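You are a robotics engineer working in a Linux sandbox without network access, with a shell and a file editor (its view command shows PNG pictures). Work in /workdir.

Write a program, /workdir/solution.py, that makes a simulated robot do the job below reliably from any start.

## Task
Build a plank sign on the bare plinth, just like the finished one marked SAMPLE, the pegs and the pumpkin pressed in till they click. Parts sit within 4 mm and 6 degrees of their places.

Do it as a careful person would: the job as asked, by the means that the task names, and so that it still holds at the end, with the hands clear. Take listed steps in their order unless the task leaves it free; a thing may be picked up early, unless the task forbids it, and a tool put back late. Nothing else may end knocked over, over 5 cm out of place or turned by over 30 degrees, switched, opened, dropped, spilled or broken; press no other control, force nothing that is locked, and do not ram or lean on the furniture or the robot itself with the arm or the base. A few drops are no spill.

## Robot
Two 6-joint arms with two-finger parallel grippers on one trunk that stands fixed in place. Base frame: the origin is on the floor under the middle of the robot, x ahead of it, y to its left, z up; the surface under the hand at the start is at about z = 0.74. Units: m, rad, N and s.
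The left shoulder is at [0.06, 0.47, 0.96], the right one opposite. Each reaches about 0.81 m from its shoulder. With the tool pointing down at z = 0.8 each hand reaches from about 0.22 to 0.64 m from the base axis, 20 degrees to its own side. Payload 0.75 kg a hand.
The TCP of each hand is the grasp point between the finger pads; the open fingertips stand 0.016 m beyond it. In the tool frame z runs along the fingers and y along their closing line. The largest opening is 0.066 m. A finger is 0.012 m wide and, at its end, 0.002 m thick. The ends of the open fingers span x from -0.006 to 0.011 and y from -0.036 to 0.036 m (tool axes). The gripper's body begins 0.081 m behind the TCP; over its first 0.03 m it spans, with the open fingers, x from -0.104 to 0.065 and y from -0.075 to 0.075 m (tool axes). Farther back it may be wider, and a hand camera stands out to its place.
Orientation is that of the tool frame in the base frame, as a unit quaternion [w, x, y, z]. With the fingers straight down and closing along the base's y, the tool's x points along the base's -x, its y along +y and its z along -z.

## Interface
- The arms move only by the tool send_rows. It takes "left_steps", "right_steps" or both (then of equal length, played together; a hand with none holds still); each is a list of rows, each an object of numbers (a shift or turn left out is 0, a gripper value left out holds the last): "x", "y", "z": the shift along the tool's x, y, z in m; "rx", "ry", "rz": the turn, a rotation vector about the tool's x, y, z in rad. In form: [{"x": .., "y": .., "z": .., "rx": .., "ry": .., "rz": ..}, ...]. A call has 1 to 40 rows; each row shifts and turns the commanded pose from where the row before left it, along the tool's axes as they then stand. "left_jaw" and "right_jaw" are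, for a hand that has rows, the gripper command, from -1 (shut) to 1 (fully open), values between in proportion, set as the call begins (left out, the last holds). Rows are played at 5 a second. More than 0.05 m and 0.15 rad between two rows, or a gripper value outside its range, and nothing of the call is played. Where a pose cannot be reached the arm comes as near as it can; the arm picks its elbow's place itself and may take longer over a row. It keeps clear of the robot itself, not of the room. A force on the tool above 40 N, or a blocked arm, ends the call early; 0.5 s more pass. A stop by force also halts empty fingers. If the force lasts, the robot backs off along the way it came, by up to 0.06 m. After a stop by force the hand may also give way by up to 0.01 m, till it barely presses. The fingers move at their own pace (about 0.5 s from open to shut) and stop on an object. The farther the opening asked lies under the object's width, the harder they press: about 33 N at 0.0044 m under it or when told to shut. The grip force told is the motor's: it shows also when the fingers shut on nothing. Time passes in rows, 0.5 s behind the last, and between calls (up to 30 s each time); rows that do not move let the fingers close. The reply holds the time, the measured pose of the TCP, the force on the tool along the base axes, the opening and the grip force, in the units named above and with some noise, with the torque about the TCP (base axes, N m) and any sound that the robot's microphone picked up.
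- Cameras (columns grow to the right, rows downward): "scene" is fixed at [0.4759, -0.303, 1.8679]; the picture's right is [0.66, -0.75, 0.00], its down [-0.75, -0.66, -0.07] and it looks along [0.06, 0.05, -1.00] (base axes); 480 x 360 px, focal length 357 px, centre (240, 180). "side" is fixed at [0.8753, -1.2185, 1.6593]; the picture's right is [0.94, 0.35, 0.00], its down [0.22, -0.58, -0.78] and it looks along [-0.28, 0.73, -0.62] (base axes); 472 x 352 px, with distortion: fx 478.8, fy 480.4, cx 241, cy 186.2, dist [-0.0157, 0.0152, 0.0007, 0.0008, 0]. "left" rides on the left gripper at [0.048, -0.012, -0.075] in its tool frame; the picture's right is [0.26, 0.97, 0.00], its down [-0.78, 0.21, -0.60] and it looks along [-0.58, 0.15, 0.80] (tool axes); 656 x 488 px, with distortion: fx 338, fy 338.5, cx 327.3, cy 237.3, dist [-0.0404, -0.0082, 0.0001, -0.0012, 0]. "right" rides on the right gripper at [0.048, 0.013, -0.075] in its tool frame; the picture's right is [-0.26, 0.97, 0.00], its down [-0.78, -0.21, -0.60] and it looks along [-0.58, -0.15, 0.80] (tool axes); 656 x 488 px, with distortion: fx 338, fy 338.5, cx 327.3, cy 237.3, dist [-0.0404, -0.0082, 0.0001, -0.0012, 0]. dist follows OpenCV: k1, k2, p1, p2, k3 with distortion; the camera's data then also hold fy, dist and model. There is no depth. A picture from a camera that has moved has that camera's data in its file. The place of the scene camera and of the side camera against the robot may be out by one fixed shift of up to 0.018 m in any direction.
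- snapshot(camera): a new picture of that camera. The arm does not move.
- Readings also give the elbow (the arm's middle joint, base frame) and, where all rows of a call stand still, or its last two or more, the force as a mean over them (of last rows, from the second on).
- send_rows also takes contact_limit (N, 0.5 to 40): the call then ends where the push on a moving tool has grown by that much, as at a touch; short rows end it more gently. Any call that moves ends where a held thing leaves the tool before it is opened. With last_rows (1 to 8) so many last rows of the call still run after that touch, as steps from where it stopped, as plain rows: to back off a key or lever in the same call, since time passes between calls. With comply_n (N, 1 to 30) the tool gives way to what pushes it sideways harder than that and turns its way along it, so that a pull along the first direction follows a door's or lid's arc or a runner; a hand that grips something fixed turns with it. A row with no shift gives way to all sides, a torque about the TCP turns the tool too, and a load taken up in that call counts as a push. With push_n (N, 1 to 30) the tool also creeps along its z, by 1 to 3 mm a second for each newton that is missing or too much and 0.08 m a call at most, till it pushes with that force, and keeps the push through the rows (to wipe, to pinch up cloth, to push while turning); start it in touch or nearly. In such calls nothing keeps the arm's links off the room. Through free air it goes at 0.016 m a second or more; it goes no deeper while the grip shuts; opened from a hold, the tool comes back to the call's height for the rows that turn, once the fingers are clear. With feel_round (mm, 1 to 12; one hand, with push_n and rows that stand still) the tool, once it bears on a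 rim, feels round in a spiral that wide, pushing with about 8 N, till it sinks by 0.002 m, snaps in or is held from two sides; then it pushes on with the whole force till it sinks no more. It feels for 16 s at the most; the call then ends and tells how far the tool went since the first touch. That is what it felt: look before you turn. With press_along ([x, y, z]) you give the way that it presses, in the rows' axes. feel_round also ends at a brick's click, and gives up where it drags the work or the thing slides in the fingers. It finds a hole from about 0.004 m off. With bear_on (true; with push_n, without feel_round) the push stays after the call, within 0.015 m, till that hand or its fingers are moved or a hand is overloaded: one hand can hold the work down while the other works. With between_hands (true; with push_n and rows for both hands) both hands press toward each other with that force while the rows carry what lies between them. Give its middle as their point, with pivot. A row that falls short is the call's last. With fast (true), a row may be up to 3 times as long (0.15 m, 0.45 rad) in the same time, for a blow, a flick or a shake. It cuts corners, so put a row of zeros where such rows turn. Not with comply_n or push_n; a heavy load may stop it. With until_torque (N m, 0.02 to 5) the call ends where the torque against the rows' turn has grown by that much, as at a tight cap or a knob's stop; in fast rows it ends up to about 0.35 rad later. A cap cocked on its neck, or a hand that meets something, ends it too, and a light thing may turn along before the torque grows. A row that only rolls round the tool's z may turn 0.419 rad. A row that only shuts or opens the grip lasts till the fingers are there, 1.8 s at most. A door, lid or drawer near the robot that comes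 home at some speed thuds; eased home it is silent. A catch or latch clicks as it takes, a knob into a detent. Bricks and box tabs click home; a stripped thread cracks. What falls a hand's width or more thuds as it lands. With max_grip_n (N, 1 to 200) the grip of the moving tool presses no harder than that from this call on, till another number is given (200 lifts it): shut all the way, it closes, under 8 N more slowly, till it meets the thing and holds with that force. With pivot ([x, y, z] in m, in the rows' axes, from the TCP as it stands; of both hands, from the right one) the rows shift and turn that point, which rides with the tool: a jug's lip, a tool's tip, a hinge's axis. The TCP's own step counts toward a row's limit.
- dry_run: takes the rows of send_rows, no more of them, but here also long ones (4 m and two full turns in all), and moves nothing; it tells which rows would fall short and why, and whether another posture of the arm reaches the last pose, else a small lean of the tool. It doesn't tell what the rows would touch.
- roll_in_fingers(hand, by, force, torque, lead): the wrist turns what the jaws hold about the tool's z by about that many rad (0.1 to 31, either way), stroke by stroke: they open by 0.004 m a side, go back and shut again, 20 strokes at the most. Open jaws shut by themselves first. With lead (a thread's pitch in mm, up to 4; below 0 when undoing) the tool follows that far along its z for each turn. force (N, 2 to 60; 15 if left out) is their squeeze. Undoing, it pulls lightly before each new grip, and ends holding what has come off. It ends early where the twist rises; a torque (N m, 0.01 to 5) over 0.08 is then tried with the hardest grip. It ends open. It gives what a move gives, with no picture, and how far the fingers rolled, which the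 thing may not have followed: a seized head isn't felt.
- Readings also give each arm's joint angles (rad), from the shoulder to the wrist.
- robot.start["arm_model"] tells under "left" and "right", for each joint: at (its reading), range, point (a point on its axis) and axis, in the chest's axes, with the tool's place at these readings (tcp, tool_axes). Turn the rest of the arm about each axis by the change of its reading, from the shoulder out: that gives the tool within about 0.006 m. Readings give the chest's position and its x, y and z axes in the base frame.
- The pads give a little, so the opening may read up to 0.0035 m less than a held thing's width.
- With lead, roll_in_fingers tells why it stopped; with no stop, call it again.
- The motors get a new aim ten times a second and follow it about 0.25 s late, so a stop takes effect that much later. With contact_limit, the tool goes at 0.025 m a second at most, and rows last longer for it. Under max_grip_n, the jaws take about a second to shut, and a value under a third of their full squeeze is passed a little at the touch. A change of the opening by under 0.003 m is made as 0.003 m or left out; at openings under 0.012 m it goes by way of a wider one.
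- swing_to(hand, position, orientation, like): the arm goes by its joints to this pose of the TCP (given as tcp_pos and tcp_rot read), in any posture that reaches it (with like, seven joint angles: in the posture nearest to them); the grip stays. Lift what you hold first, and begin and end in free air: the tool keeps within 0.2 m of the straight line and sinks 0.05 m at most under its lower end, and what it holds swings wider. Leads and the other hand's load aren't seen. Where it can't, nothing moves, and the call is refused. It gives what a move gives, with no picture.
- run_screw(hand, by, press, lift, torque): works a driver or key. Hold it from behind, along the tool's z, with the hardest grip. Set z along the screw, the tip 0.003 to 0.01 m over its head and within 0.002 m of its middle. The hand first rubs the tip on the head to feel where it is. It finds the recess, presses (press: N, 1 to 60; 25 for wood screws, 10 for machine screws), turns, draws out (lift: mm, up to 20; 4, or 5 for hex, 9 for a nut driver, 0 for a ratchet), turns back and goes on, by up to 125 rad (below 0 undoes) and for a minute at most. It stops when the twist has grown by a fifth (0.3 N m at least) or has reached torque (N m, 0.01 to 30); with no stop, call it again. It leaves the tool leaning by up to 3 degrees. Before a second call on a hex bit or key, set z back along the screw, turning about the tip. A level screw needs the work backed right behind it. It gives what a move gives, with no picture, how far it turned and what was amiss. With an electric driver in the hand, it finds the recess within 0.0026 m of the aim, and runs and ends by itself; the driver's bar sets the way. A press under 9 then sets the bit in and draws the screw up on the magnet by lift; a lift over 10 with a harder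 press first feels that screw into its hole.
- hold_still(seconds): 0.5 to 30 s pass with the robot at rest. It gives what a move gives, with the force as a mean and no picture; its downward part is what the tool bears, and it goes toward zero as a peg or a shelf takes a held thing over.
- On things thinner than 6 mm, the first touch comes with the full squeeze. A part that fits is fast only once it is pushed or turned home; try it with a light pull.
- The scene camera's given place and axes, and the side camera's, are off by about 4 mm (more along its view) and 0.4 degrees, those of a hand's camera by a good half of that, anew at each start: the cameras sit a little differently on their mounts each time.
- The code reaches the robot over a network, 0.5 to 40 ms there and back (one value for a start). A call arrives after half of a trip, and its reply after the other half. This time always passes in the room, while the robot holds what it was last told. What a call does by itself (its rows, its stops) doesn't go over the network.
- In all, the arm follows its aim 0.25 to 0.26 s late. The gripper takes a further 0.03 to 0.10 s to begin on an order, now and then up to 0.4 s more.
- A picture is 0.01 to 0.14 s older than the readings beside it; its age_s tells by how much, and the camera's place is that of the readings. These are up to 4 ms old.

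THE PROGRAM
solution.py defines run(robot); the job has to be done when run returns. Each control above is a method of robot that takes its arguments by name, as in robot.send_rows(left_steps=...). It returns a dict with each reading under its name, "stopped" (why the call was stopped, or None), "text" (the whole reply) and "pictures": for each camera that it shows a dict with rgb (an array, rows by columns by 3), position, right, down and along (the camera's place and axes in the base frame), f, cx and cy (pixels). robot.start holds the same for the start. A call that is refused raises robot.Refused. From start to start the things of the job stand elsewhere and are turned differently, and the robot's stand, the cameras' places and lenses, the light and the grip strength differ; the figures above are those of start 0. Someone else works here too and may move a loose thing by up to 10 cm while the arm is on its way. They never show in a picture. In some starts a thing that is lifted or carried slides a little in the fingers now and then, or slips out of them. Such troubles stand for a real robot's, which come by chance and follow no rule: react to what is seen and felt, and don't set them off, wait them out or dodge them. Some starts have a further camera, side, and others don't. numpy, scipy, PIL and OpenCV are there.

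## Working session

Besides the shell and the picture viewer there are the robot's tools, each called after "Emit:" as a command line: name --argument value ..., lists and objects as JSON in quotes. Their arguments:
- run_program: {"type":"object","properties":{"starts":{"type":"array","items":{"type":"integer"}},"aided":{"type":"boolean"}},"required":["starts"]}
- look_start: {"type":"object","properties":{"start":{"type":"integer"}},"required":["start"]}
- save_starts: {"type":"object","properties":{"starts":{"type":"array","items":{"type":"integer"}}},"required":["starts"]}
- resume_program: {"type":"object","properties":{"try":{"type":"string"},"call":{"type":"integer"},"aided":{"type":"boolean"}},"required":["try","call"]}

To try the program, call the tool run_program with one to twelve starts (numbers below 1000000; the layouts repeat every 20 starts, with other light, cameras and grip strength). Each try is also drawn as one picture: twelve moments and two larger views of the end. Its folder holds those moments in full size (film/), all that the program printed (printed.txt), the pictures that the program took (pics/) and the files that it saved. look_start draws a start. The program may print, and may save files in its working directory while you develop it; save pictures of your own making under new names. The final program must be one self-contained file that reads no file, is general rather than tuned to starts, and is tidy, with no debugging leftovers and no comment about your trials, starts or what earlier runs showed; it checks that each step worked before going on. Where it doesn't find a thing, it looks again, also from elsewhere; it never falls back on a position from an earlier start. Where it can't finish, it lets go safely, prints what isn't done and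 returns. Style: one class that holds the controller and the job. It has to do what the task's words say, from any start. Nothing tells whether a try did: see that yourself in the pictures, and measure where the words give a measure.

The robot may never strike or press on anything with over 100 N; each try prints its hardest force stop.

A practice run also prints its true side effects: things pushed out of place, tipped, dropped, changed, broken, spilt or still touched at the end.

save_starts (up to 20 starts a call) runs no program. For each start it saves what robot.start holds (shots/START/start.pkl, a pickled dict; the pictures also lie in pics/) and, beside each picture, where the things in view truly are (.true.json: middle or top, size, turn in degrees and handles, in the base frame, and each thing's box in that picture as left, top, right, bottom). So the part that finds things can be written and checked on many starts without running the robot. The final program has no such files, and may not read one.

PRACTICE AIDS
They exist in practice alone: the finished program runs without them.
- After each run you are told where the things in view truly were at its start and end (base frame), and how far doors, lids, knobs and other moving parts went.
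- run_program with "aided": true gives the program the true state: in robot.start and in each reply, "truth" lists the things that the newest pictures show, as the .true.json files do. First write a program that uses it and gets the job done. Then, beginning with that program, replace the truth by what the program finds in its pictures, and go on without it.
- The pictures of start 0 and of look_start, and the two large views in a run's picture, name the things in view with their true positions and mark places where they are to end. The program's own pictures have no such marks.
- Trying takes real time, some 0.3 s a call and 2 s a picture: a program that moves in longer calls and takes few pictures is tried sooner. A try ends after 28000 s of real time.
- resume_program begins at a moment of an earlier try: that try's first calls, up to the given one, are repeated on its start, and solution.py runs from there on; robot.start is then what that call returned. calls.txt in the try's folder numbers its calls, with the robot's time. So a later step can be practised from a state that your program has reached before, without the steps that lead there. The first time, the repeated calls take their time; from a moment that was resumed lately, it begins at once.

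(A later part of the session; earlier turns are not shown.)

```bash
cd /workdir; cat src/e_seeing.py
```

```text
    # ------------------------------------------------------------ seeing

    def snap(self, camera):
        return self.view_of(camera, self.robot.snapshot(camera=camera)["pictures"][camera])

    def view_of(self, camera, picture):
        view = Record(camera=camera, lens=picture, rgb=np.float32(picture["rgb"]), edges={}, tint=None)
        if camera in HANDS:
            arm = self.arms[camera]
            self.note(camera, camera_pose(picture) @ inv(arm.camera))
            view.q, view.width = arm.q, arm.width
        return view

    def outline(self, view, things, spacing=5):
        """Points on the things' visible edges, and how the unknowns move them in the picture."""
        lens, (C, moves_eye), blinds, columns = view.lens, self.eye(view), self.blinds(view), []
        for owner, thing in enumerate(things):
            T, moves_thing = self.locate(thing)
            M = inv(C) @ T
            points, steps, edge, slop = contour(thing.form, inv(M)[:3, 3])
            pixels = project(lens, move(M, points))
            along = project(lens, move(M, points + steps)) - pixels
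            length = np.linalg.norm(along, axis=1) * in_picture(lens, move(M, points))
            run = np.cumsum(length)
            keep = np.flatnonzero(run // spacing > (run - length) // spacing)
            keep = keep[~hidden(C[:3, 3], move(T, points[keep]), blinds)] if len(keep) else keep
            if len(keep):
                near = move(M, points[keep])
                flow = np.stack([project(lens, near + 1e-5 * axis) - pixels[keep] for axis in (X, Y, Z)], -1) * 1e5
                levers = np.where(slop[keep, None] > ROUGH, M[:3, 3], near)
                rows = np.concatenate([flow, np.cross(levers[:, None], flow)], -1)
                columns.append((pixels[keep], unit(along[keep])[:, ::-1] * (1, -1),
                                rows @ (adjoint(inv(C)) @ (moves_thing - moves_eye)),
                                slop[keep] * lens["f"] / near[:, 2],
                                np.bincount(edge[keep])[edge[keep]], np.full(len(keep), owner)))
        if not columns:
            return None
        pixels, normals, flow, slop, fellows, owner = map(np.concatenate, zip(*columns))
        owned = np.eye(len(things))[owner]
        outward = ((pixels - owned @ (owned.T @ pixels / np.maximum(owned.sum(0), 1)[:, None])) * normals).sum(1)
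        return Record(pixels=pixels, normals=normals, flow=flow, slop=slop, owner=owner,
                      swell=0.4 * np.sign(outward)[:, None] * owned,
                      across=np.einsum("ni,nij->nj", normals, flow),
                      weight=1 / ((0.35 ** 2 + slop ** 2) * np.maximum(1, fellows * spacing / 18)))

    def snap_to_edges(self, view, marks):
        """The likely change of the unknowns that lays an outline on the picture's edges."""
        some = self.rng.permutation(len(marks.pixels))[:250]
        values, vectors = np.linalg.eigh(self.cov)
        root = vectors * np.sqrt(np.maximum(values, 0))
        _, sizes, ways = np.linalg.svd(marks.across[some] @ root / np.sqrt(len(some)), full_matrices=False)
        if sizes[0] < 1.2:
            return np.zeros(len(self.cov))
        ways = root @ ways[sizes > 0.6].T
        flow, sizes = marks.flow[some] @ ways, sizes[sizes > 0.6]
        slant = np.round(np.arctan2(*marks.normals[some].T[::-1]) / np.pi * 8).astype(int) % 8
        best, spread = np.zeros(len(sizes)), np.ones(len(sizes))
        for blur in (6, 2) if sizes[0] > 6 else (2,):
            strength = self.edge_strength(view, blur)

            def score(guesses):
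                at = np.round(marks.pixels[some] + np.einsum("nij,mj->mni", flow, guesses)).astype(int)
                at = np.clip(at, 0, np.subtract(strength.shape[1::-1], 1))
                return strength[at[..., 1], at[..., 0], slant].mean(1) * np.exp(-0.01 * (guesses ** 2).sum(1))

            best = climb(score, best, spread, self.rng, 3000 if blur == 6 else 1000)[0]
            spread = np.minimum(1, 4 / sizes)
        return ways @ best

    @staticmethod
    def edge_strength(view, blur):
        if not view.edges:
            view.edges[0] = edge_maps(view.rgb)
        if blur not in view.edges:
            smooth = cv2.GaussianBlur(view.edges[0], (0, 0), blur)
            view.edges[blur] = smooth - cv2.blur(smooth, (8 * blur + 1,) * 2)
        return view.edges[blur]

    def fit(self, view, things, search=True):
        """Updates the estimate by one picture; for each thing, its points and the share that fit."""
        before, marks = self.memory(), self.outline(view, things)
        if marks is None or len(marks.pixels) < 8:
            return np.zeros(len(things), int), np.zeros(len(things))
        identity = np.eye(len(self.cov))
        change = self.snap_to_edges(view, marks) if search else np.zeros(len(identity))
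        for reach in (5, 3, 2):
            self.recall(before, change)
            marks = self.outline(view, things) or marks
            offsets, power = find_edges(view.rgb, marks.pixels, marks.normals, reach + 1)
            offsets = offsets + (marks.across @ change)[:, None]
            scale, each = (reach / 3 + marks.slop)[:, None], np.arange(len(power))
            for _ in range(4):
                miss = offsets - (marks.across @ change)[:, None]
                nearness = 1 / (1 + (miss / scale) ** 2)
                chosen = each, (np.sqrt(power) * nearness).argmax(1)
                told = weighed(marks, marks.weight * (power[chosen] > 0) * nearness[chosen] ** 2)
                gain = told @ marks.across @ self.cov
                change = self.cov @ np.linalg.solve(identity + gain, told @ offsets[chosen])
        self.recall(before, change)
        self.cov -= self.cov @ np.linalg.solve(identity + gain, gain)
        self.cov = (self.cov + self.cov.T) / 2
        fitting = (power[chosen] > 0) & (np.abs(miss[chosen]) < 0.9 + 1.2 * marks.slop)
        count, fitted, whole = (np.bincount(marks.owner, weights, len(things))
                                for weights in (None, fitting / (0.5 + marks.slop), 1 / (0.5 + marks.slop)))
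        return count, fitted / np.maximum(whole, 1e-9)

    def tint_of(self, view):
        """The picture's tints against the table's."""
        if view.tint is None:
            tint = tints(view.rgb)
            spots = self.free_spots(view, 0.015)
            if len(spots) < 30:
                spots = self.free_spots(view, 0.004)
            seen = sample(tint, project(view.lens, move(inv(self.eye(view)[0]), spots)))
            view.tint = tint - np.median(seen[seen[:, 0] <= np.percentile(seen[:, 0], 60)], 0)
        return view.tint

    def free_spots(self, view, pitch):
        """Points of the table that the picture shows, as far as known things tell."""
        C = self.eye(view)[0]
        spots = np.array(list(itertools.product(np.arange(0.2, 0.95, pitch), np.arange(-0.76, 0.7, pitch), [TABLE])))
        spots = spots[in_picture(view.lens, move(inv(C), spots))]
        return spots[~hidden(C[:3, 3], spots, self.blinds(view))]

    def stain(self, view, colour):
        """Where a picture shows a colour that no known thing accounts for."""
        image, C = likeness(self.tint_of(view), colour), inv(self.eye(view)[0])
        for thing in self.present():
            points = move(C @ self.where(thing), thing.form.cloud)
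            plain = thing.form.solids[0].colour in {DARK, TAN} - {colour} and thing is not self.sample
            if not plain and points[:, 2].min() > 0.02:
                cv2.fillConvexPoly(image, cv2.convexHull(np.int32(project(view.lens, points) + 0.5)), 0)
        return image

    def candidates(self, view, parts, spots, count):
        """Likely (score, x, y, yaw) of a thing that rests like this, by its colours alone."""
        C, groups = inv(self.eye(view)[0]), probes(parts, self.rng)
        maps = {colour: self.stain(view, colour) for colour in {group[0] for group in groups}}

        def score(guesses):
            turned = np.exp(1j * guesses[:, 2:])
            total = 0
            for colour, points, weights in groups:
                at = turned * (points[:, 0] + 1j * points[:, 1]) + guesses[:, :1] + 1j * guesses[:, 1:2]
                at = np.stack([at.real, at.imag, np.broadcast_to(TABLE + points[:, 2], at.shape)], -1)
                total = total + sample(maps[colour], project(view.lens, move(C, at))) @ weights
            return total

        colour, points, _ = groups[0]
        size = np.ptp(points, axis=0).max()
        around = spots[:, None] + (0, 0, points[:, 2].mean()) + 0.12 * size * np.array([0 * X, X, Y, -X, -Y])
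        spots = spots[sample(maps[colour], project(view.lens, move(C, around))).mean(1) > 0.15][:, :2]
        if not len(spots):
            return []
        guesses = np.c_[np.repeat(spots, 24, 0), np.tile(np.arange(24) * np.pi / 12, len(spots))]
        marks, found = np.concatenate([score(part) for part in np.array_split(guesses, 1 + len(guesses) // 5000)]), []
        for _ in range(count):
            start = guesses[marks.argmax()]
            best, mark = climb(score, start, (0.006, 0.006, 0.12), self.rng, 300, 3)
            found.append((mark, *best))
            apart = np.hypot(*(guesses[:, :2] - start[:2]).T) > max(0.03, 0.2 * size)
            marks[~apart & (np.abs(wrap(guesses[:, 2] - start[2])) < 0.7)] = -9
        return sorted(found, reverse=True)

    def family(self, thing):
        return [thing] + [other for other in self.things if other.known and other.parent is thing]

    def find(self, view, thing):
        """Searches a picture for a thing that rests on the table, with all it carries."""
        family = self.family(thing)
        places = [np.eye(4)] + [other.value for other in family[1:]]
        spots, options = self.free_spots(view, 0.008), []
        for rest in thing.form.rests:
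            parts = [(member.form, rest @ T, member.colour) for member, T in zip(family, places)]
            options += [(mark, flat(x, y, yaw) @ rest) for mark, x, y, yaw in self.candidates(view, parts, spots, 5)]
        before, tried = self.memory(), []
        for mark, T in sorted(options, key=lambda option: -option[0])[:8]:
            if mark > 0.25:
                self.put(thing, T, (0.009, 0.009, 0.0002, 0.001, 0.001, 0.05))
                count, share = self.fit(view, family)
                tried.append((mark + count @ share / max(count.sum(), 25), self.where(thing)))
                self.recall(before)
        mark, T = max(tried, key=lambda option: option[0], default=(0, None))
        if mark < 1.15:
            thing.known = False
            return False
        if thing is self.plank_rack and T[0, 1] < 0:
            T = T @ turn(np.pi * Z)
        self.put(thing, T, (0.05, 0.05, 0.0002, 0.001, 0.001, 0.2))
        self.fit(view, family, search=False)
        self.doubt(thing, NUDGE / 4, shift(T[:3, 3]))
        return True

    def try_fit(self, view, things, spread=None, enough=GOOD_FIT):
        """Keeps a fit only if it is good: True, False, or None if too little is in sight."""
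        before = self.memory()
        if spread is not None:
            T, parent = self.where(things[0]), things[0].parent
            self.doubt(things[0], spread, self.tool(parent) if parent in HANDS else T if parent else shift(T[:3, 3]))
        count, share = self.fit(view, things)
        if count.sum() >= 14 and count @ share / count.sum() > enough:
            return True
        self.recall(before)
        return False if count.sum() >= 25 else None

    def study(self, view):
        """Updates the estimate by a picture and notes, for each thing in sight, whether it fits."""
        apart = [thing for thing in self.present() if thing.form.pieces or thing.parent in HANDS]
        rigid = self.present(but=apart + [self.sample])
        before = self.memory()
        count, share = self.fit(view, rigid)
        strays = []
        for thing, points, part in zip(rigid, count, share):
            thing.fits = True if points >= 14 and part > GOOD_FIT else None
            members = [among(other, self.family(thing)) for other in rigid]
            if points and part < GOOD_FIT or count[members] @ share[members] < GOOD_FIT * count[members].sum():
                strays.append(thing)
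        if strays:
            self.recall(before)
            good = [thing for thing in rigid if not among(thing, strays) and not among(thing.parent, strays)]
            if not self.try_fit(view, good):
                for thing in good:
                    thing.fits = None
        for thing in sorted(strays, key=lambda stray: stray.parent is not None):
            if thing.parent is None:
                family = [other for other in rigid if among(other, self.family(thing))]
                thing.fits = self.try_fit(view, family, NUDGE) or self.try_fit(view, [thing], NUDGE)
            elif thing.parent.fits is False:
                thing.fits = False
            else:
                thing.fits = (self.try_fit(view, [thing])
                              or self.try_fit(view, [thing], LEAN if thing.parent is self.plank_rack else PLAY)
                              or self.try_fit(view, [thing], enough=FAIR_FIT))
        for thing in apart:
            thing.fits = None if thing.parent == view.camera else self.try_fit(view, [thing])
            if thing.fits is False and thing.parent in HANDS:
                thing.fits = (self.try_fit(view, [thing], SLIDE + 2 * thing.form.roll)
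                              or self.try_fit(view, [thing], enough=FAIR_FIT))
            elif thing.fits is False:
                thing.fits = self.try_fit(view, [thing], PLAY if thing.seated else TUMBLE / 2)
        return view

    def resting_poses(self, view, thing, spots):
        """How a part may rest at these spots, by its colours, the likeliest first."""
        options = [(mark, flat(x, y, yaw) @ rest) for rest in thing.form.rests
                   for mark, x, y, yaw in self.candidates(view, [(thing.form, rest, thing.colour)], spots, 3)]
        return [T for mark, T in sorted(options, key=lambda option: -option[0]) if mark > 0.2]

    def triangulate(self, views, thing, spots):
        """Guesses at a peg or the pumpkin over these spots, however it leans, from its colours in several views."""
        def shown(points, body, blur=1):
            maps = [likeness(self.tint_of(view), body.colour) for view in views]
            maps = [cv2.GaussianBlur(image, (0, 0), blur) - cv2.blur(image, (6 * blur + 19,) * 2) for image in maps]
            return np.array([sample(image, project(view.lens, move(inv(self.eye(view)[0]), points)))
                             for image, view in zip(maps, views)])

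        form, axes, found = thing.form, unit(self.rng.normal(size=(600, 3))), [Z]
        heads = spots[:, None] + np.outer(np.arange(0.012, 0.07, 0.003), Z)
        marks = np.maximum(shown(heads, form.solids[0], int(800 * form.radius)), 0.01).prod(0)
        head = heads[marks >= 0.85 * marks.max()].mean(0)
        axes = axes[head[2] + form.tip * axes[:, 2] > TABLE - 0.005]
        marks = sum(shown(head + axes[:, None] * np.linspace(*body.points[:2, 2], 7)[1:-1, None], body).mean((0, 2))
                    for body in form.solids[1:])
        for axis in axes[np.argsort(-marks)]:
            if len(found) < 5 and (np.dot(found, axis) < 0.85).all():
                found.append(axis)
        return [shift(head) @ turn(swing(Z, axis)) for axis in found]

    def cover(self, views, thing, poses):
        """For each pose of a long part, one near it, leaning or not, that covers its colour in all the views."""
        body, beads = thing.form.solids[0], self.rng.permutation(thing.form.beads)[:80]
        middle, size = body.points.mean(0), np.ptp(body.points, axis=0)
        edges = beads[:, :3] - middle
        points = np.vstack([0.85 * edges, edges + 0.005 * (beads[:, 6:9] + beads[:, 9:12])])
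        maps = [(view.lens, inv(self.eye(view)[0]), self.stain(view, thing.colour or body.colour)) for view in views]
        for T in poses:
            def score(guesses):
                at = move(T, middle + guesses[:, None, :3] + points @ Rotation.from_rotvec(-guesses[:, 3:]).as_matrix())
                shown = sum(sample(image, project(lens, move(C, at))) for lens, C, image in maps) / len(maps)
                return shown @ np.repeat([1, -0.6], 80) / 80 - 30 * np.maximum(0, TABLE - at[:, :80, 2].min(1))

            best = climb(score, np.zeros(6), np.r_[[0.015] * 3, 0.15 + 0.5 * (size > 0.1)], self.rng, 2000, 8)[0]
            yield T @ shift(best[:3]) @ turn(best[3:], middle)

    def fit_part(self, views, thing, spots):
        """Settles on the guess at a loose part that fits all the views best."""
        before, tried, planes = self.memory(), [], self.obstacles(but=[thing])
        poses = [T for view in views for T in self.resting_poses(view, thing, spots)[:3]]
        poses += self.triangulate(views, thing, spots) if thing.form.pieces else list(self.cover(views, thing, poses))
        spread = TUMBLE if thing.form.pieces else TUMBLE / 2
        for T in poses:
            self.put(thing, T, 0 * spread)
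            for k, view in enumerate(views + views):
                self.doubt(thing, spread / 6 if k else spread, shift(self.middle(thing)))
                self.fit(view, [thing])
            count, share = np.hstack([self.fit(view, [thing], search=False) for view in views])
            colours = np.mean([self.colour_match(view, thing) for view in views])
            sunk = max(0, -0.003 - gap(thing.form, self.where(thing), planes))
            if count.sum() >= 25 and count @ share / count.sum() > GOOD_FIT and colours > 0.3 and sunk < 0.006:
                tried.append((count @ share / count.sum() + colours + np.log(count.sum()) / 4 - 50 * sunk, self.memory()))
            self.recall(before)
        if tried:
            self.recall(max(tried, key=lambda option: option[0])[1])
        return bool(tried)

    def colour_match(self, view, thing):
        """How well the middle of a thing's bodies shows the colours they should have."""
        M, marks = inv(self.eye(view)[0]) @ self.where(thing), []
        for body in thing.form.solids:
            middle = body.points.mean(0)
            points = move(M, middle + 0.5 * (body.points - middle))
            tint = sample(self.tint_of(view), project(view.lens, points))
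            marks.append(likeness(tint, thing.colour or body.colour).mean())
        return np.average(marks, weights=[2, 2, 1][:len(marks)])

    def read_groove(self, view, post):
        """Turns the estimate of a standing post to the quarter whose groove fits; whether that was clear."""
        upright, votes, post.form = post.value, np.zeros(4), POST
        for quarter in range(4):
            post.value = upright @ turn(quarter * np.pi / 2 * Z)
            marks = self.outline(view, [post], spacing=3)
            if marks is not None:
                offsets, power = find_edges(view.rgb, marks.pixels, marks.normals, 2.5)
                votes[quarter] = (2 * ((power > 0) & (np.abs(offsets) < 1)).any(1) - 1) @ marks.weight
        post.value = upright
        self.rename(post, turn(votes.argmax() * np.pi / 2 * Z))
        post.form = POST if votes.max() - np.sort(votes)[-2] > 70 else PLAIN_POST
        return post.form is POST

    def rename(self, thing, symmetry):
        """Swaps a thing's pose for one in which it looks much the same."""
        thing.value, A = thing.value @ symmetry, adjoint(inv(symmetry))
        self.cov[thing.slot] = A @ self.cov[thing.slot]
        self.cov[:, thing.slot] = self.cov[:, thing.slot] @ A.T
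```

```bash
cd /workdir; cat src/g_survey.py src/j_job.py
```

```text
    # ------------------------------------------------------------ finding things

    def middle(self, thing):
        return move(self.where(thing), (thing.form.cloud.min(0) + thing.form.cloud.max(0)) / 2)

    def nearer_hand(self, place):
        """The hand nearer to a place, unless only the other is free."""
        return min(HANDS, key=lambda hand: np.linalg.norm(place - self.arms[hand].shoulder[:3, 3]) + bool(self.arms[hand].held))

    def overview(self):
        """A scene picture with the arms out of the way."""
        for hand in HANDS:
            self.rest(hand)
        return self.snap("scene")

    def table_top(self, view):
        """A map of the table, as far as a picture shows it."""
        cells = np.stack(np.meshgrid(np.arange(MAP_SIZE[1]), np.arange(MAP_SIZE[0])), -1)
        points = move(inv(self.eye(view)[0]), np.dstack([cells * CELL + MAP_CORNER, np.full(MAP_SIZE, TABLE)]))
        plain = np.linalg.norm(sample(self.tint_of(view), project(view.lens, points)), axis=2) < 0.2
        plain = cv2.erode(np.uint8(plain & in_picture(view.lens, points)), np.ones((3, 3)))
        _, labels, stats, _ = cv2.connectedComponentsWithStats(plain)
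        outline = cv2.convexHull(np.int32(cells[labels == 1 + stats[1:, cv2.CC_STAT_AREA].argmax()]))
        return cv2.fillConvexPoly(np.zeros(MAP_SIZE, np.uint8), outline, 1)

    def sweeps(self):
        """Hand pictures of the whole table, for what the scene picture doesn't show."""
        for x, y in ((0.35, -0.45), (0.6, -0.45), (0.35, -0.15), (0.6, -0.15), (0.35, 0.15), (0.65, 0.25)):
            target = np.array([x, y, TABLE])
            hand = self.nearer_hand(target)
            planes = self.obstacles()
            postures = [q for q in self.viewpoints(hand, target, (0.38,)) if self.room(hand, q, planes) > 0.06]
            if postures and self.arms[hand].held is None:
                yield self.look_from(hand, min(postures, key=strain))

    def search(self, thing, overview):
        """Finds a thing, first in the scene picture and then from nearer by."""
        find = self.find_part if among(thing, self.parts()) else self.find
        if not any(find(view, thing) for view in itertools.chain([overview], self.sweeps())):
            raise Trouble(f"the {thing.name} is nowhere to be seen")

    def parts(self):
        return self.posts + self.planks + [self.rail] + self.pegs + [self.pumpkin]

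    def need(self, *things):
        """Looks for those of the things whose place isn't known: where they last stood, then everywhere."""
        for thing in things:
            if thing is None or thing.known:
                continue
            thing.form = {"post": PLAIN_POST, "plank": PLANK}.get(thing.name, thing.form)
            if not self.at_home(thing):
                self.search(thing, self.overview())
                if thing.form is PLANK:
                    self.orient(thing)
                elif not among(thing, self.parts()) and not self.confirm(thing, views=2):
                    self.lose(thing)

    def at_home(self, thing):
        """Whether a part is seen in the rack or the sign where it last stood."""
        if thing.home:
            parent, place = thing.home
            self.need(parent)
            self.put(thing, self.where(parent) @ place, PLAY, parent)
            if not self.confirm(thing, views=2):
                thing.parent, thing.known, thing.home = None, False, None
        return thing.known

    def lose(self, thing):
        """Gives up the estimate of a thing, or of what it rides on if that has moved."""
        if thing.parent in HANDS:
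            self.arms[thing.parent].held = None
        elif thing.parent is not None and thing.parent.fits is False:
            thing = thing.parent
        thing.lay = self.where(thing)[:3, 0]
        thing.parent, thing.known, thing.seated = None, False, False
        raise Trouble(f"the {thing.name} is not where it should be")

    def find_part(self, view, thing):
        """Searches a picture for a loose part, and looks at likely places from several sides."""
        knob, places = bool(thing.form.pieces), []
        for T in self.resting_poses(view, thing, self.free_spots(view, 0.006)):
            if all(np.linalg.norm(T[:2, 3] - U[:2, 3]) > (0.04 if knob else 0.1) for U in places):
                places.append(T)
        for T in places[:3]:
            self.put(thing, T, 2.5 * TUMBLE)
            steps = np.linspace(-1, 1, 15) * (0.042 if knob else 0.1)
            spots = np.array(list(itertools.product(steps, steps, [TABLE]))) + self.middle(thing) * (1, 1, 0)
            hand, around, found = self.nearer_hand(self.middle(thing)), [], False
            while len(around) < 3 - knob or found and knob and len(around) < 4 and self.shaft_points(around, thing) < 10:
                q = self.best_view(hand, [thing], self.middle(thing), (0.2, 0.26) if knob else (0.28, 0.34),
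                                   unlike=(around or [None])[-1])
                if q is None:
                    break
                thing.known = False
                around.append(self.look_from(hand, q))
                found = len(around) >= 3 - knob and self.fit_part(around, thing, spots)
            thing.known = found
            if found:
                return True
        return False

    def shaft_points(self, views, thing):
        outlines = [self.outline(view, [thing]) for view in views]
        return sum((marks.slop < 0.4 * marks.slop.max()).sum() for marks in outlines if marks)

    def confirm(self, thing, hand=None, views=1):
        """Looks at a thing till it has fitted so many pictures; the last of them, or None."""
        view, hand = None, hand or self.nearer_hand(self.middle(thing))
        for _ in range(views + 1):
            view = self.look(hand, self.family(thing), self.middle(thing), unlike=view)
            views -= bool(view and thing.fits)
            if not views:
                return view
        return None

    def survey(self):
        """Finds all things, learns the arms' errors and reads the sample."""
        first = [self.view_of(hand, self.lenses[hand]) for hand in HANDS]
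        for hand in HANDS:
            self.follow(hand, [self.resting(hand)])
        overview = self.overview()
        self.table = self.table_top(overview)
        large = (self.sample, self.post_rack, self.plank_rack, self.plinth, self.rail)
        missing = [thing for thing in large if not self.find(overview, thing)]
        for view in first:
            self.study(view)
        for thing in missing:
            self.search(thing, overview)
        self.persist(self.calibrate, "left", self.plank_rack)
        self.persist(self.sort_planks)
        self.persist(self.calibrate, "right", self.post_rack)
        for post in self.posts:
            self.persist(self.find_groove, post)
        self.study(overview)
        for thing in [self.pumpkin] + self.pegs:
            self.attempt(self.search, thing, overview)

    def calibrate(self, hand, rack):
        """Learns an arm's errors from four views of the large things."""
        view = None
        self.rest(OTHER[hand])
        for thing in (rack, self.plinth, rack, self.rail):
            view = self.look(hand, self.present(but=[self.sample]), self.middle(thing), (0.28, 0.35), unlike=view)

    def find_groove(self, post):
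        self.need(post.parent, post)
        view, top = None, move(self.where(post), (POST_TOP - 0.02) * Z)
        for _ in range(4):
            view = self.look(self.nearer_hand(top), [post], top, (0.17, 0.22), unlike=view)
            if view and post.fits and self.read_groove(view, post):
                return
        if post.fits is False:
            self.lose(post)
        raise Trouble("a post's groove can't be made out")

    def face(self, view, T):
        """The tints, row by row, of the front of a plank at T, or None if too little of it shows."""
        C = self.eye(view)[0]
        points = move(T, [(x, -0.0052, z) for z in np.linspace(0.008, 0.03, 6) for x in np.linspace(-0.08, 0.08, 33)])
        points = points[in_picture(view.lens, move(inv(C), points)) & ~hidden(C[:3, 3], points, self.blinds(view))]
        if len(points) < 50 or unit(C[:3, 3] - T[:3, 3]) @ T[:3, 1] > -0.25:
            return None
        return sample(self.tint_of(view), project(view.lens, move(inv(C), points)))

    def orient(self, plank):
        """Tells a fallen plank's ends by the way it lay before, and its front by the lettering."""
        over = turn(np.pi * X, PLANK_HIGH / 2 * Z)
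        if self.where(plank)[:3, 0] @ plank.lay < 0:
            self.rename(plank, turn(np.pi * Z))
        _, back, top = self.where(plank)[2, :3]
        standing = abs(top) > 0.8
        if top < 0 if standing else back > 0:
            self.rename(plank, over)
        if not standing:
            middle, front = self.middle(plank), -self.where(plank)[:3, 1]
            view = self.look(self.nearer_hand(middle), [plank], middle, facing=front)
            seen = self.face(view, self.where(plank)) if view and plank.fits else None
            if seen is None:
                self.lose(plank)
            plank.form = FACE_UP if np.mean(np.linalg.norm(np.diff(seen, axis=0), axis=1) > 0.1) > 0.08 else FACE_DOWN
            if plank.form is FACE_DOWN:
                self.rename(plank, over)

    def sight_sample(self, view):
        """Fits the sample, of which there is only a rough model, to a picture; whether that worked."""
        before = self.memory()
        for spread in (NUDGE, NUDGE / 3, NUDGE / 6):
            self.doubt(self.sample, spread, shift(self.middle(self.sample)))
            count, share = self.fit(view, [self.sample])
        if count[0] < 25 or share[0] < 0.55:
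            self.recall(before)
            return False
        return True

    def paints(self, thing, slots):
        """The ground colours of planks at these places in a thing, from as many views as it takes."""
        if not thing.known:
            self.search(thing, self.overview())
        found, view = [None] * len(slots), None
        for _ in range(5):
            T = self.where(thing)
            target = move(T, np.mean([slot[:3, 3] for slot, paint in zip(slots, found) if paint is None], 0) + 0.018 * Z)
            hand = self.nearer_hand(target)
            view = self.look(hand, self.family(thing), target, (0.3, 0.38, 0.46), facing=-T[:3, 1],
                             unlike=None if thing.fits else view)
            if view and thing is self.sample:
                thing.fits = self.sight_sample(view)
            for k, slot in enumerate(slots):
                seen = self.face(view, self.where(thing) @ slot) if view and thing.fits else None
                if found[k] is None and seen is not None:
                    found[k] = seen[(np.linalg.norm(seen[:, None] - seen, axis=2) < 0.15).sum(1).argmax()]
            if all(paint is not None for paint in found):
                return np.array(found)
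        if thing.fits is False:
            self.lose(thing)
        raise Trouble(f"the colours on the {thing.name} can't be made out")

    def sort_planks(self):
        """Puts the planks in the order of the sample's, from the bottom up."""
        wanted = self.paints(self.sample, [plank_place(k) for k in range(PLANKS)])
        racked = self.paints(self.plank_rack, [plank.value for plank in self.planks])
        for plank, colour in zip(self.planks, racked):
            plank.colour = tuple(colour)
        apart = (wanted - wanted.mean(0))[:, None] - (racked - racked.mean(0))
        self.planks = [self.planks[k] for k in linear_sum_assignment((apart ** 2).sum(2))[1]]

    # ------------------------------------------------------------ the job

    def attempt(self, step, *things):
        """Tries a step; whether it worked."""
        try:
            step(*things)
        except (Trouble, ValueError, self.robot.Refused) as trouble:
            self.trouble = trouble
            return False
        return True

    def persist(self, step, *things):
        """Tries a step till it works, recovering in between."""
        for _ in range(5):
            if self.attempt(step, *things):
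                return
            trouble = self.trouble
            for hand in HANDS:
                self.attempt(self.recover, hand)
            if isinstance(trouble, Blocked):
                break
        raise trouble

    def recover(self, hand):
        """Makes sure of an arm's aim, draws its load out of the work and lays down what has slipped."""
        arm = self.arms[hand]
        if not arm.anchored:
            self.anchor(hand)
        if arm.held and arm.width < 0.003:
            self.attempt(self.lose, arm.held)
        if arm.held:
            slipped, below = not self.grips(hand, arm.hold), arm.free_at - self.tool(hand)[2, 3]
            arm.hold = Record(**{**vars(arm.hold), "width": arm.width + 0.002})
            if below > 0:
                self.steer(hand, [shift(0, 0, below + 0.005) @ self.tool(hand)], 0.003)
            if slipped:
                self.lay_down(arm.held)
        elif self.reading[hand + "_gripper_force"] > 10:
            self.jaws(hand, min(OPENING, arm.width + SPARE))

    def draw_near(self):
        """Clears a way and pulls the plinth to where both hands can work on it."""
        self.empty_hands()
        for _ in range(5):
            self.need(self.plinth, self.post_rack, self.plank_rack, self.rail)
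            self.attempt(self.need, self.pumpkin, *self.pegs)
            way = self.plinth_way()
            if len(way) == 1:
                return
            states = np.array([(*T[:2, 3], yaw_of(T)) for T in way])
            for thing in sorted(self.loose(), key=lambda thing: not thing.form.pieces):
                if self.clearance(self.placed([thing]), PLINTH, np.eye(4), states).min() < 0.015:
                    self.park(thing, way)
            self.drag(way)

    def empty_hands(self, but=None):
        for arm in self.arms.values():
            if arm.held and arm.held is not but:
                self.lay_down(arm.held)

    def fetch(self, thing):
        """Takes up a part so that it can go into the sign, by way of a better place if need be."""
        for moves in range(3):
            self.need(self.plinth, thing.parent, thing)
            if thing.form is PLAIN_POST:
                self.find_groove(thing)
            plan = self.plan(thing, self.task(thing))
            if plan and (plan.cost < 4 + 2 * moves or thing.form is POST or moves == 2):
                return self.pick(plan)
            try:
                self.park(thing, [self.where(self.plinth)], min(BLOCKED, plan.cost + 1) if plan else BLOCKED)
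            except Blocked:
                if plan is None and thing.form.pieces and thing.tries < 2:
                    self.lose(thing)
                if plan is None:
                    raise
                return self.pick(self.plan(thing, self.task(thing)) or plan)
        raise Blocked(f"no hand can set the {thing.name} in")

    def mount(self, thing):
        """Fetches a part, sets it into the sign and checks it."""
        thing.tries += 1
        self.empty_hands(but=None if thing.tries % 3 == 0 else thing)
        if thing.parent not in HANDS:
            self.need(self.plinth, thing.parent, thing)
            if thing.parent is self.plinth and thing.form is PEG:
                return self.press_again(thing)
            if thing.parent is self.plinth and not thing.form.pieces and self.in_place(thing):
                thing.seated = True
                return
            self.fetch(thing)
        self.need(self.plinth)
        hand, goal = thing.parent, self.hover(thing, self.task(thing))
        if goal is None:
            self.empty_hands()
            raise Trouble(f"the {thing.name} can't be set in the way it is held")
        if thing.form.pieces:
            return self.seat_knob(thing, goal)
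        {"post": self.seat_post, "plank": self.seat_plank, "rail": self.seat_rail}[thing.name](thing, goal)
        self.study(self.snap(OTHER[hand]))
        if not thing.fits and not self.confirm(thing, OTHER[hand]):
            self.lose(thing)
        if not self.in_place(thing):
            raise Trouble(f"the {thing.name} is not in its place")
        thing.seated = True

    def press_again(self, peg):
        """Takes a new hold on a peg that stands in its hole, and presses it home."""
        T = self.where(peg)
        goal = shift(0, 0, self.task(peg).goals[0, 2, 3] - T[2, 3]) @ T
        plan = self.plan(peg, Record(goals=goal @ [turn(roll * Z) for roll in degrees(180, 15)], rise=0, sink=0, extra=0.0))
        if plan is None:
            raise Blocked("no hand can press the peg home")
        self.grab(plan)
        self.press_home(peg, shift(0, 0, goal[2, 3] - T[2, 3]) @ self.where(peg))

    def in_place(self, thing):
        """Whether a part is measured to sit well within what the task allows."""
        T, middle = self.where(thing), move(inv(self.where(thing)), self.middle(thing))
        return any(np.linalg.norm(move(T, middle) - move(goal, middle)) < 0.0035 and
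                   np.linalg.norm(untwist(inv(goal) @ T)[3:]) < 0.09 for goal in self.task(thing).goals)

    def order_posts(self):
        """Gives each post the socket that suits it; the posts, the one that goes farther first."""
        def cost(posts):
            self.posts = posts
            plans = [self.plan(post, self.task(post)) for post in posts]
            return sum(plan.cost if plan else HOPELESS for plan in plans)

        self.posts = min(self.posts[:], self.posts[::-1], key=cost)
        shoulder = self.arms[self.nearer_hand(self.middle(self.post_rack))].shoulder
        return sorted(self.posts, key=lambda post: -np.linalg.norm((self.task(post).goals[0] - shoulder)[:3, 3]))

    def build(self):
        self.survey()
        self.attempt(self.persist, self.draw_rack)
        self.attempt(self.persist, self.draw_near)
        self.attempt(self.persist, self.draw_rack)
        self.need(self.plinth)
        pumpkin = [self.pumpkin]
        for thing in pumpkin + self.order_posts() + pumpkin + self.planks + [self.rail] + self.pegs + pumpkin:
            if not thing.seated and not self.attempt(self.persist, self.mount, thing):
                if not thing.form.pieces:
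                    raise self.trouble

    def run(self):
        """Does the job, leaves the hands clear and tells what isn't done."""
        self.attempt(self.build)
        trouble = self.trouble
        self.attempt(self.persist, self.empty_hands)
        for hand, arm in self.arms.items():
            if arm.held:
                self.attempt(self.set_down, arm.held)
            self.attempt(self.persist, self.rest, hand)
        undone = [part.name for part in self.parts() if not part.seated]
        print(f"Not set in: {', '.join(undone)} ({trouble})." if undone else "The sign is built.")
```

```bash
cd /workdir; cat src/i_handling.py
```

```text
    # ------------------------------------------------------------ taking and leaving

    def take_hold(self, plan):
        """Looks at a thing from just before the grasp, then closes in and shuts the fingers."""
        thing, hand, hold = plan.thing, plan.hand, plan.hold
        expected = self.where(thing) @ plan.way
        self.make_way(hand, self.solve(hand, [expected] + [T @ hold.T for T in plan.poses]))
        self.look_from(hand, self.solve(hand, expected @ hold.back))
        if not thing.fits and not self.confirm(thing, hand):
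            self.lose(thing)
        T = self.where(thing) @ plan.way
        if np.linalg.norm(untwist(inv(expected) @ T) * (1, 1, 1, 0.05, 0.05, 0.05)) > 0.012:
            raise Trouble(f"the {thing.name} has shifted")
        self.travel(hand, self.solve(hand, T @ hold.back))
        self.jaws(hand, min(OPENING, hold.width + SPARE))
        for part, within in ((0.45, 0.003), (0, 0.0018)):
            self.settle(hand, between(T, T @ hold.back, part), hold.pinch, within, tries=3)
        self.jaws(hand, 0)
        if not self.grips(hand, hold):
            self.let_go(hand, hold)
            self.doubt(thing, TUMBLE if thing.form.pieces else NUDGE / 3, shift(self.where(thing)[:3, 3]))
            raise Trouble(f"the grasp missed the {thing.name}")

    def grips(self, hand, hold):
        return abs(self.arms[hand].width - hold.width + 0.002) < 0.003 + 0.13 * hold.width

    def grab(self, plan):
        """Takes hold of a thing, which from then on rides with the hand."""
        thing, hand, hold, arm = plan.thing, plan.hand, plan.hold, self.arms[plan.hand]
        if thing.form.pieces:
            self.rename(thing, plan.way @ inv(hold.T))
            plan.way = hold.T
        self.take_hold(plan)
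        inside = inv(self.tool(hand)) @ self.where(thing)
        pinch = move(inside @ hold.T, hold.pinch)
        inside = shift(0, -pinch[1], 0) @ turn(swing((inside @ hold.T)[:3, 1], Y), pinch) @ inside
        self.put(thing, self.tool(hand) @ inside, SLIP + thing.form.roll, hand, self.tool(hand) @ shift(pinch))
        arm.held, arm.hold, thing.seated = thing, hold, False

    def pick(self, plan):
        lift = self.lift_of(plan.thing)
        self.grab(plan)
        self.steer(plan.hand, [shift(0, 0, lift) @ self.tool(plan.hand)], 0.008)

    def let_go(self, hand, hold):
        """Opens the fingers and backs off."""
        self.jaws(hand, min(OPENING, hold.width + SPARE))
        self.steer(hand, [self.tool(hand) @ hold.back], 0.01)

    def release(self, thing, T, spread, parent=None):
        """Lets go of a thing, which is expected to come to rest at T."""
        hand, arm = thing.parent, self.arms[thing.parent]
        self.put(thing, T, spread, parent)
        arm.held = None
        self.let_go(hand, arm.hold)

    def posture_for(self, thing, T):
        return self.solve(thing.parent, T @ inv(thing.value))

    def guide(self, thing, poses, step=0.004, force=0, point=(0, 0, 0), tremble=8):
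        """Moves a held thing through poses, perhaps pushing down with one of its points."""
        push = (-force * Z, move(thing.value, point)) if force else None
        self.steer(thing.parent, [T @ inv(thing.value) for T in poses], step, tremble, push)

    def align(self, thing, T, point=(0, 0, 0), **how):
        return self.settle(thing.parent, T @ inv(thing.value), move(thing.value, point), **how)

    def miss(self, thing, T, point=(0, 0, 0)):
        """How far a point of a thing is from where it would be at pose T."""
        return move(self.where(thing), point) - move(T, point)

    def hover(self, thing, task):
        """Carries a held thing to over the easiest goal; that goal, or None."""
        hand = thing.parent
        hold = Record(**{**vars(self.arms[hand].hold), "T": inv(thing.value)})
        planes = self.obstacles(but=[thing])
        goals = (self.choose_goal(hand, thing, hold, task, planes, spare=spare)[1] for spare in (0, -0.003))
        goal = next((goal for goal in goals if goal is not None), None)
        if goal is not None:
            self.travel(hand, self.posture_for(thing, shift(0, 0, task.rise) @ goal))
            self.arms[hand].free_at = self.tool(hand)[2, 3] - 0.005
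        return goal

    def lowest(self, thing, goal, height):
        """The pose nearest to a goal to which the hand has room to lower a part from a height."""
        hand = thing.parent
        planes, width = self.obstacles(but=[thing], arm=OTHER[hand]), self.arms[hand].hold.width + SPARE
        for lower in np.r_[np.arange(height, 0.002, -0.003), 0]:
            if self.room(hand, self.posture_for(thing, shift(0, 0, lower) @ goal), planes, width) < 0:
                break
            height = lower
        return shift(0, 0, height) @ goal

    def park(self, thing, way, limit=None):
        """Moves a part off the plinth's way, or to where it can go on from at less than a cost."""
        task, holds = self.parking(thing, way), None
        if thing.form.pieces:
            self.rename(thing, turn(np.arctan2(*self.where(thing)[2, 1::-1]) * Z))
            holds = rough_grasps(thing.form, self.where(thing))
        task.extra[task.extra > (limit or HOPELESS)] = np.inf
        for _ in range(8):
            plan = self.plan(thing, task, holds)
            if plan is None:
                break
            if limit is None or self.plan(thing, self.task(thing), start=plan.poses[0]):
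                self.pick(plan)
                return self.lay_down(thing, task)
            task.extra[np.abs(task.goals - plan.poses[0])[:, :3].max((1, 2)) < 0.05] = np.inf
            task.extra[np.linalg.norm((task.goals - plan.poses[0])[:, :3, 3], axis=1) < 0.07] += 0.5
        raise Blocked(f"the {thing.name} can't be moved to a better place")

    def lay_down(self, thing, task=None):
        """Lays a held part on the table, as a task has it or else in any way that the grasp allows."""
        def tasks():
            if task:
                yield task
            for rest in thing.form.rests[:1] + [grounded(thing.form, pose(self.where(thing)[:3, :3]))]:
                yield self.parking(thing, [self.where(self.plinth)], rest, sink=0.015)

        goal = next((goal for goal in (self.hover(thing, each) for each in tasks()) if goal is not None), None)
        if goal is None:
            raise Trouble(f"there is no place to lay the {thing.name} down")
        low = self.lowest(thing, goal, 0.015)
        self.align(thing, shift(0, 0, 0.008) @ low, within=0.003, tries=2)
        self.guide(thing, [low], force=1, tremble=0)
        self.release(thing, goal, TUMBLE if thing.form.pieces else NUDGE / 3)

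    def set_down(self, thing):
        """Lowers a held part straight down as far as there is room, and lets go."""
        hand, T = thing.parent, self.where(thing)
        planes, load = self.obstacles(but=[thing], arm=OTHER[hand]), (thing.form, thing.value)
        for _ in range(80):
            if self.room(hand, self.posture_for(thing, shift(0, 0, -0.005) @ T), planes, load=load) > 0:
                T = shift(0, 0, -0.005) @ T
        self.attempt(self.guide, thing, [T], 0.01)
        self.release(thing, T, TUMBLE)

    def drag(self, way):
        """Pulls the plinth by a socket's wall along as much of its way as one grasp allows."""
        plan = self.plan_drag(way)
        if plan is None:
            raise Trouble("no hand can pull the plinth")
        hand = plan.hand
        self.take_hold(plan)
        inside = inv(self.tool(hand)) @ self.where(self.plinth)
        self.steer(hand, [T @ inv(inside) for T in plan.poses], 0.01, push=(-1.5 * Z, plan.hold.pinch))
        T = self.tool(hand) @ inside
        self.put(self.plinth, flat(*T[:2, 3], yaw_of(T)), (0.006, 0.006, 0.0002, 0.001, 0.001, 0.06))
        self.let_go(hand, plan.hold)
        if not self.confirm(self.plinth, hand):
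            self.lose(self.plinth)

    def draw_rack(self):
        """Pulls the plank rack a little closer, once, if a plank in it is hard to reach."""
        self.need(self.plank_rack)
        plan = not self.rack_drawn and self.plan_rack()
        if plan:
            step = shift((plan.poses[0] - self.where(plan.thing))[:3, 3])
            self.take_hold(plan)
            self.rack_drawn = True
            self.steer(plan.hand, [step @ self.tool(plan.hand)], 0.004)
            self.put(self.plank_rack, step @ self.where(self.plank_rack), (0.006, 0.006, 0.0002, 0.001, 0.001, 0.05))
            self.let_go(plan.hand, plan.hold)
            if not self.confirm(self.plank_rack, plan.hand):
                self.lose(self.plank_rack)

    # ------------------------------------------------------------ setting parts in

    def watch(self, thing, partners, points, goal, within):
        """Measures points of a held part against the things they go into, with the other hand's camera."""
        hand, view, seen = thing.parent, None, [False] * (1 + len(partners))
        self.doubt(thing, SLIP, self.tool(hand))
        start = self.where(thing)
        avoid = [self.posture_for(thing, T) for T in (start, between(start, goal, 0.5), goal)]

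        def drift():
            return np.vstack([self.drift(thing, partner, point)[:2] for partner, point in zip(partners, points)])

        for _ in range(3):
            view = self.look(OTHER[hand], [thing] + partners, move(start, np.mean(points, 0)), (0.17, 0.23, 0.3, 0.4),
                             avoid=avoid, unlike=view, drift=drift()) or view
            seen = [before or view and other.fits for before, other in zip(seen, [thing] + partners)]
            if all(seen) and self.scatter(drift()) < within:
                break
        for other, fitted in zip(partners, seen[1:]):
            if not fitted and not self.confirm(other, OTHER[hand]) and other.fits is False:
                self.lose(other)
        if not seen[0]:
            raise Trouble(f"the {thing.name} can't be made out in the hand")

    def glance(self, thing, base):
        """Measures a held part anew, with the other hand's camera as it stands."""
        self.doubt(thing, (SLIP + thing.form.roll) / 5, self.tool(thing.parent))
        for other in [base] + [self.rail] * 2 * (thing.form is PEG):
            self.doubt(other, NUDGE / 20, self.where(other))
        self.study(self.snap(OTHER[thing.parent]))

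    def line_up(self, thing, T, within):
        """Brings a long part to a pose, again if it is seen to have slid in the fingers."""
        for _ in range(3):
            self.align(thing, T, within=within, lever=0.08)
            before = self.where(thing)
            self.glance(thing, self.plinth)
            if thing.fits is False:
                break
            if np.linalg.norm(untwist(inv(before) @ self.where(thing)) * (1, 1, 1, 0.02, 0.1, 0.1)) < 0.0015:
                return
        raise Trouble(f"the {thing.name} doesn't keep still in the hand")

    def tap(self, thing, top, point):
        """Comes down with a point of a held part on where its hole should be, and follows it as it sinks."""
        def sunk():
            return -self.miss(thing, top, point)[2]

        if thing.form.pieces:
            self.guide(thing, [shift(0, 0, 0.005) @ top, shift(0, 0, -0.006) @ top], 0.002, tremble=0)
            for force in (3, 6, 9):
                if sunk() > 0.0075 or force > 3 and sunk() < 0.001:
                    break
                self.guide(thing, [shift(0, 0, -sunk() - 0.003) @ top], 0.002, force, point)
        else:
            self.guide(thing, [shift(0, 0, 0.005) @ top, top], 0.002, tremble=0)
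            self.guide(thing, [top], 0.002, 3.5, point, tremble=0)
            if 0.0015 < sunk() < 0.004:
                self.guide(thing, [shift(0, 0, -0.002) @ self.where(thing)], 0.002, 3.5, point, tremble=4)

    def tap_in(self, thing, base, goal, point, depth, enough):
        """Taps a point of a part on its hole till it sinks deep enough, each time nearer to where the hole is seen.

        If that doesn't find the hole, the taps spread round it. Returns the goal where it went in.
        """
        aim, place = np.zeros(3), inv(self.where(base)) @ goal
        self.align(thing, shift(0, 0, depth + 0.008) @ goal, point, within=0.0015, tries=2)
        for count in range(14):
            self.tap(thing, shift(aim + depth * Z) @ goal, point)
            self.glance(thing, base)
            goal = self.where(base) @ place
            miss = self.miss(thing, goal, point)
            if miss[2] < depth - enough:
                return shift(miss * (0.7, 0.7, 0)) @ goal
            spread = 0.0009 * np.sqrt(max(0, count - 1)) * np.array([np.cos(2.4 * count), np.sin(2.4 * count), 0])
            aim = np.clip(aim - 0.4 * (miss - spread) * (1, 1, 0), -0.005, 0.005)
        raise Trouble(f"the {thing.name} doesn't find its hole")

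    def seat_post(self, post, goal):
        place = inv(self.where(self.plinth)) @ goal
        self.watch(post, [self.plinth], [-TENON * Z], goal, 0.0006)
        goal = self.tap_in(post, self.plinth, self.where(self.plinth) @ place, -TENON * Z, TENON, 0.004)
        self.guide(post, [goal], 0.004, 2, -TENON * Z, tremble=4)
        self.guide(post, [goal], tremble=0)
        self.release(post, self.where(self.plinth) @ place, (0.0004, 0.0004, 0.002, 0.01, 0.01, 0.02), self.plinth)

    def bridge(self, goal, x):
        """A goal moved to lie centred between two points, one at x in each post's top."""
        ends = [move(self.where(post), (x, 0, POST_TOP)) for post in self.posts]
        along = (ends[1] - ends[0]) * (1, 1, 0)
        aside = (np.mean(ends, 0) - goal[:3, 3]) * (1, 1, 0)
        return shift(aside) @ turn(swing(goal[:3, 0], along * np.sign(along @ goal[:3, 0])), goal[:3, 3]) @ goal

    def seat_plank(self, plank, goal):
        """Dips one end into its groove, then the other, and lowers the plank as far as the hand can go."""
        place = inv(self.where(self.plinth)) @ goal
        depth = PLINTH_TOP + POST_TOP - place[2, 3]
        self.watch(plank, self.posts, [-PLANK_HALF * X, PLANK_HALF * X], shift(0, 0, max(0, depth - 0.12)) @ goal, 0.0012)
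        goal = self.bridge(self.where(self.plinth) @ place, 0)

        def dipped(end, inset, height):
            return goal @ shift(-end * inset, 0, depth + height) @ turn(0.07 * end * Y, end * PLANK_HALF * X)

        end = min((-1, 1), key=lambda end: strain(self.posture_for(plank, dipped(end, 0, 0.004))))
        self.line_up(plank, dipped(end, 0.0035, 0.006), 0.0015)
        self.guide(plank, [dipped(end, 0.0035, -0.008), dipped(end, -0.002, -0.008),
                           goal @ shift(0.002 * end, 0, depth - 0.012), goal @ shift(0, 0, depth - 0.025)], 0.003)
        if self.miss(plank, goal)[2] > depth - 0.018:
            raise Trouble("the plank missed its grooves")
        self.guide(plank, [self.lowest(plank, goal, depth - 0.025)], 0.008)
        plank.form = PLANK
        self.release(plank, goal, (0.001, 0.0005, 0.001, 0.01, 0.005, 0.004), self.plinth)

    def seat_rail(self, rail, goal):
        place = inv(self.where(self.plinth)) @ goal
        self.watch(rail, self.posts, [move(inv(goal), self.middle(post)) * X for post in self.posts], goal, 0.0009)
        goal = self.bridge(self.where(self.plinth) @ place, POST_HOLE)
        self.line_up(rail, shift(0, 0, 0.006) @ goal, 0.001)
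        self.guide(rail, [goal], 0.002, tremble=0)
        self.guide(rail, [goal], 0.002, 1, tremble=0)
        self.release(rail, goal, (0.0015, 0.0015, 0.0005, 0.005, 0.003, 0.015), self.plinth)

    def seat_knob(self, thing, goal):
        """Leads a peg's or the pumpkin's tip into each hole on its way, and presses it home."""
        shaft, tip = thing.form.depth, thing.form.tip * Z
        holes = [(self.plinth, (*PUMPKIN_AT, PLINTH_TOP), shaft, 0.007)]
        if thing.form is PEG:
            post = min(self.posts, key=lambda post: np.linalg.norm(self.middle(post) - goal[:3, 3]))
            end = np.sign(move(inv(self.where(self.rail)), goal[:3, 3])[0])
            holes = [(self.rail, (end * PEG_X, 0, 0), shaft, 0.007),
                     (post, (POST_HOLE, 0, POST_TOP), shaft - 2 * RAIL_HALF, 0.0015)]
        self.watch(thing, [hole[0] for hole in holes], [tip] * len(holes), goal, 0.0007)
        self.sounds.clear()
        for base, hole, depth, enough in holes:
            goal = shift((move(self.where(base), hole) - goal[:3, 3]) * (1, 1, 0)) @ goal
            goal = self.tap_in(thing, base, goal, tip, depth, enough)
        self.press_home(thing, goal)

    def clicked(self):
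        return [sound for sound in self.sounds if sound in ("snap", "pop")][-1:] == ["snap"]

    def press_home(self, thing, goal):
        """Presses ever harder, and in the end with a wiggle, till the part clicks.

        A peg is left in its hole even without a click: wedged there, it would draw the post out.
        """
        for count, force in enumerate((4, 8, 12, 15, 18, 21, 23, 23)):
            height = self.miss(thing, goal)[2]
            if self.clicked() or height < -0.005:
                break
            wiggle = 0.0015 * (count > 4) * np.array([np.cos(2.4 * count), np.sin(2.4 * count), 0])
            self.guide(thing, [shift(wiggle + max(0, height - 0.004) * Z) @ goal], 0.003, force)
        if self.clicked() or thing.form is PEG:
            reached = shift(0, 0, self.miss(thing, goal)[2]) @ goal
            self.guide(thing, [reached], 0.003, 3, tremble=0)
            self.release(thing, goal if self.clicked() else reached, PLAY / 2, self.plinth)
        thing.seated = self.clicked()
        if not thing.seated:
            raise Trouble(f"the {thing.name} doesn't click")
```

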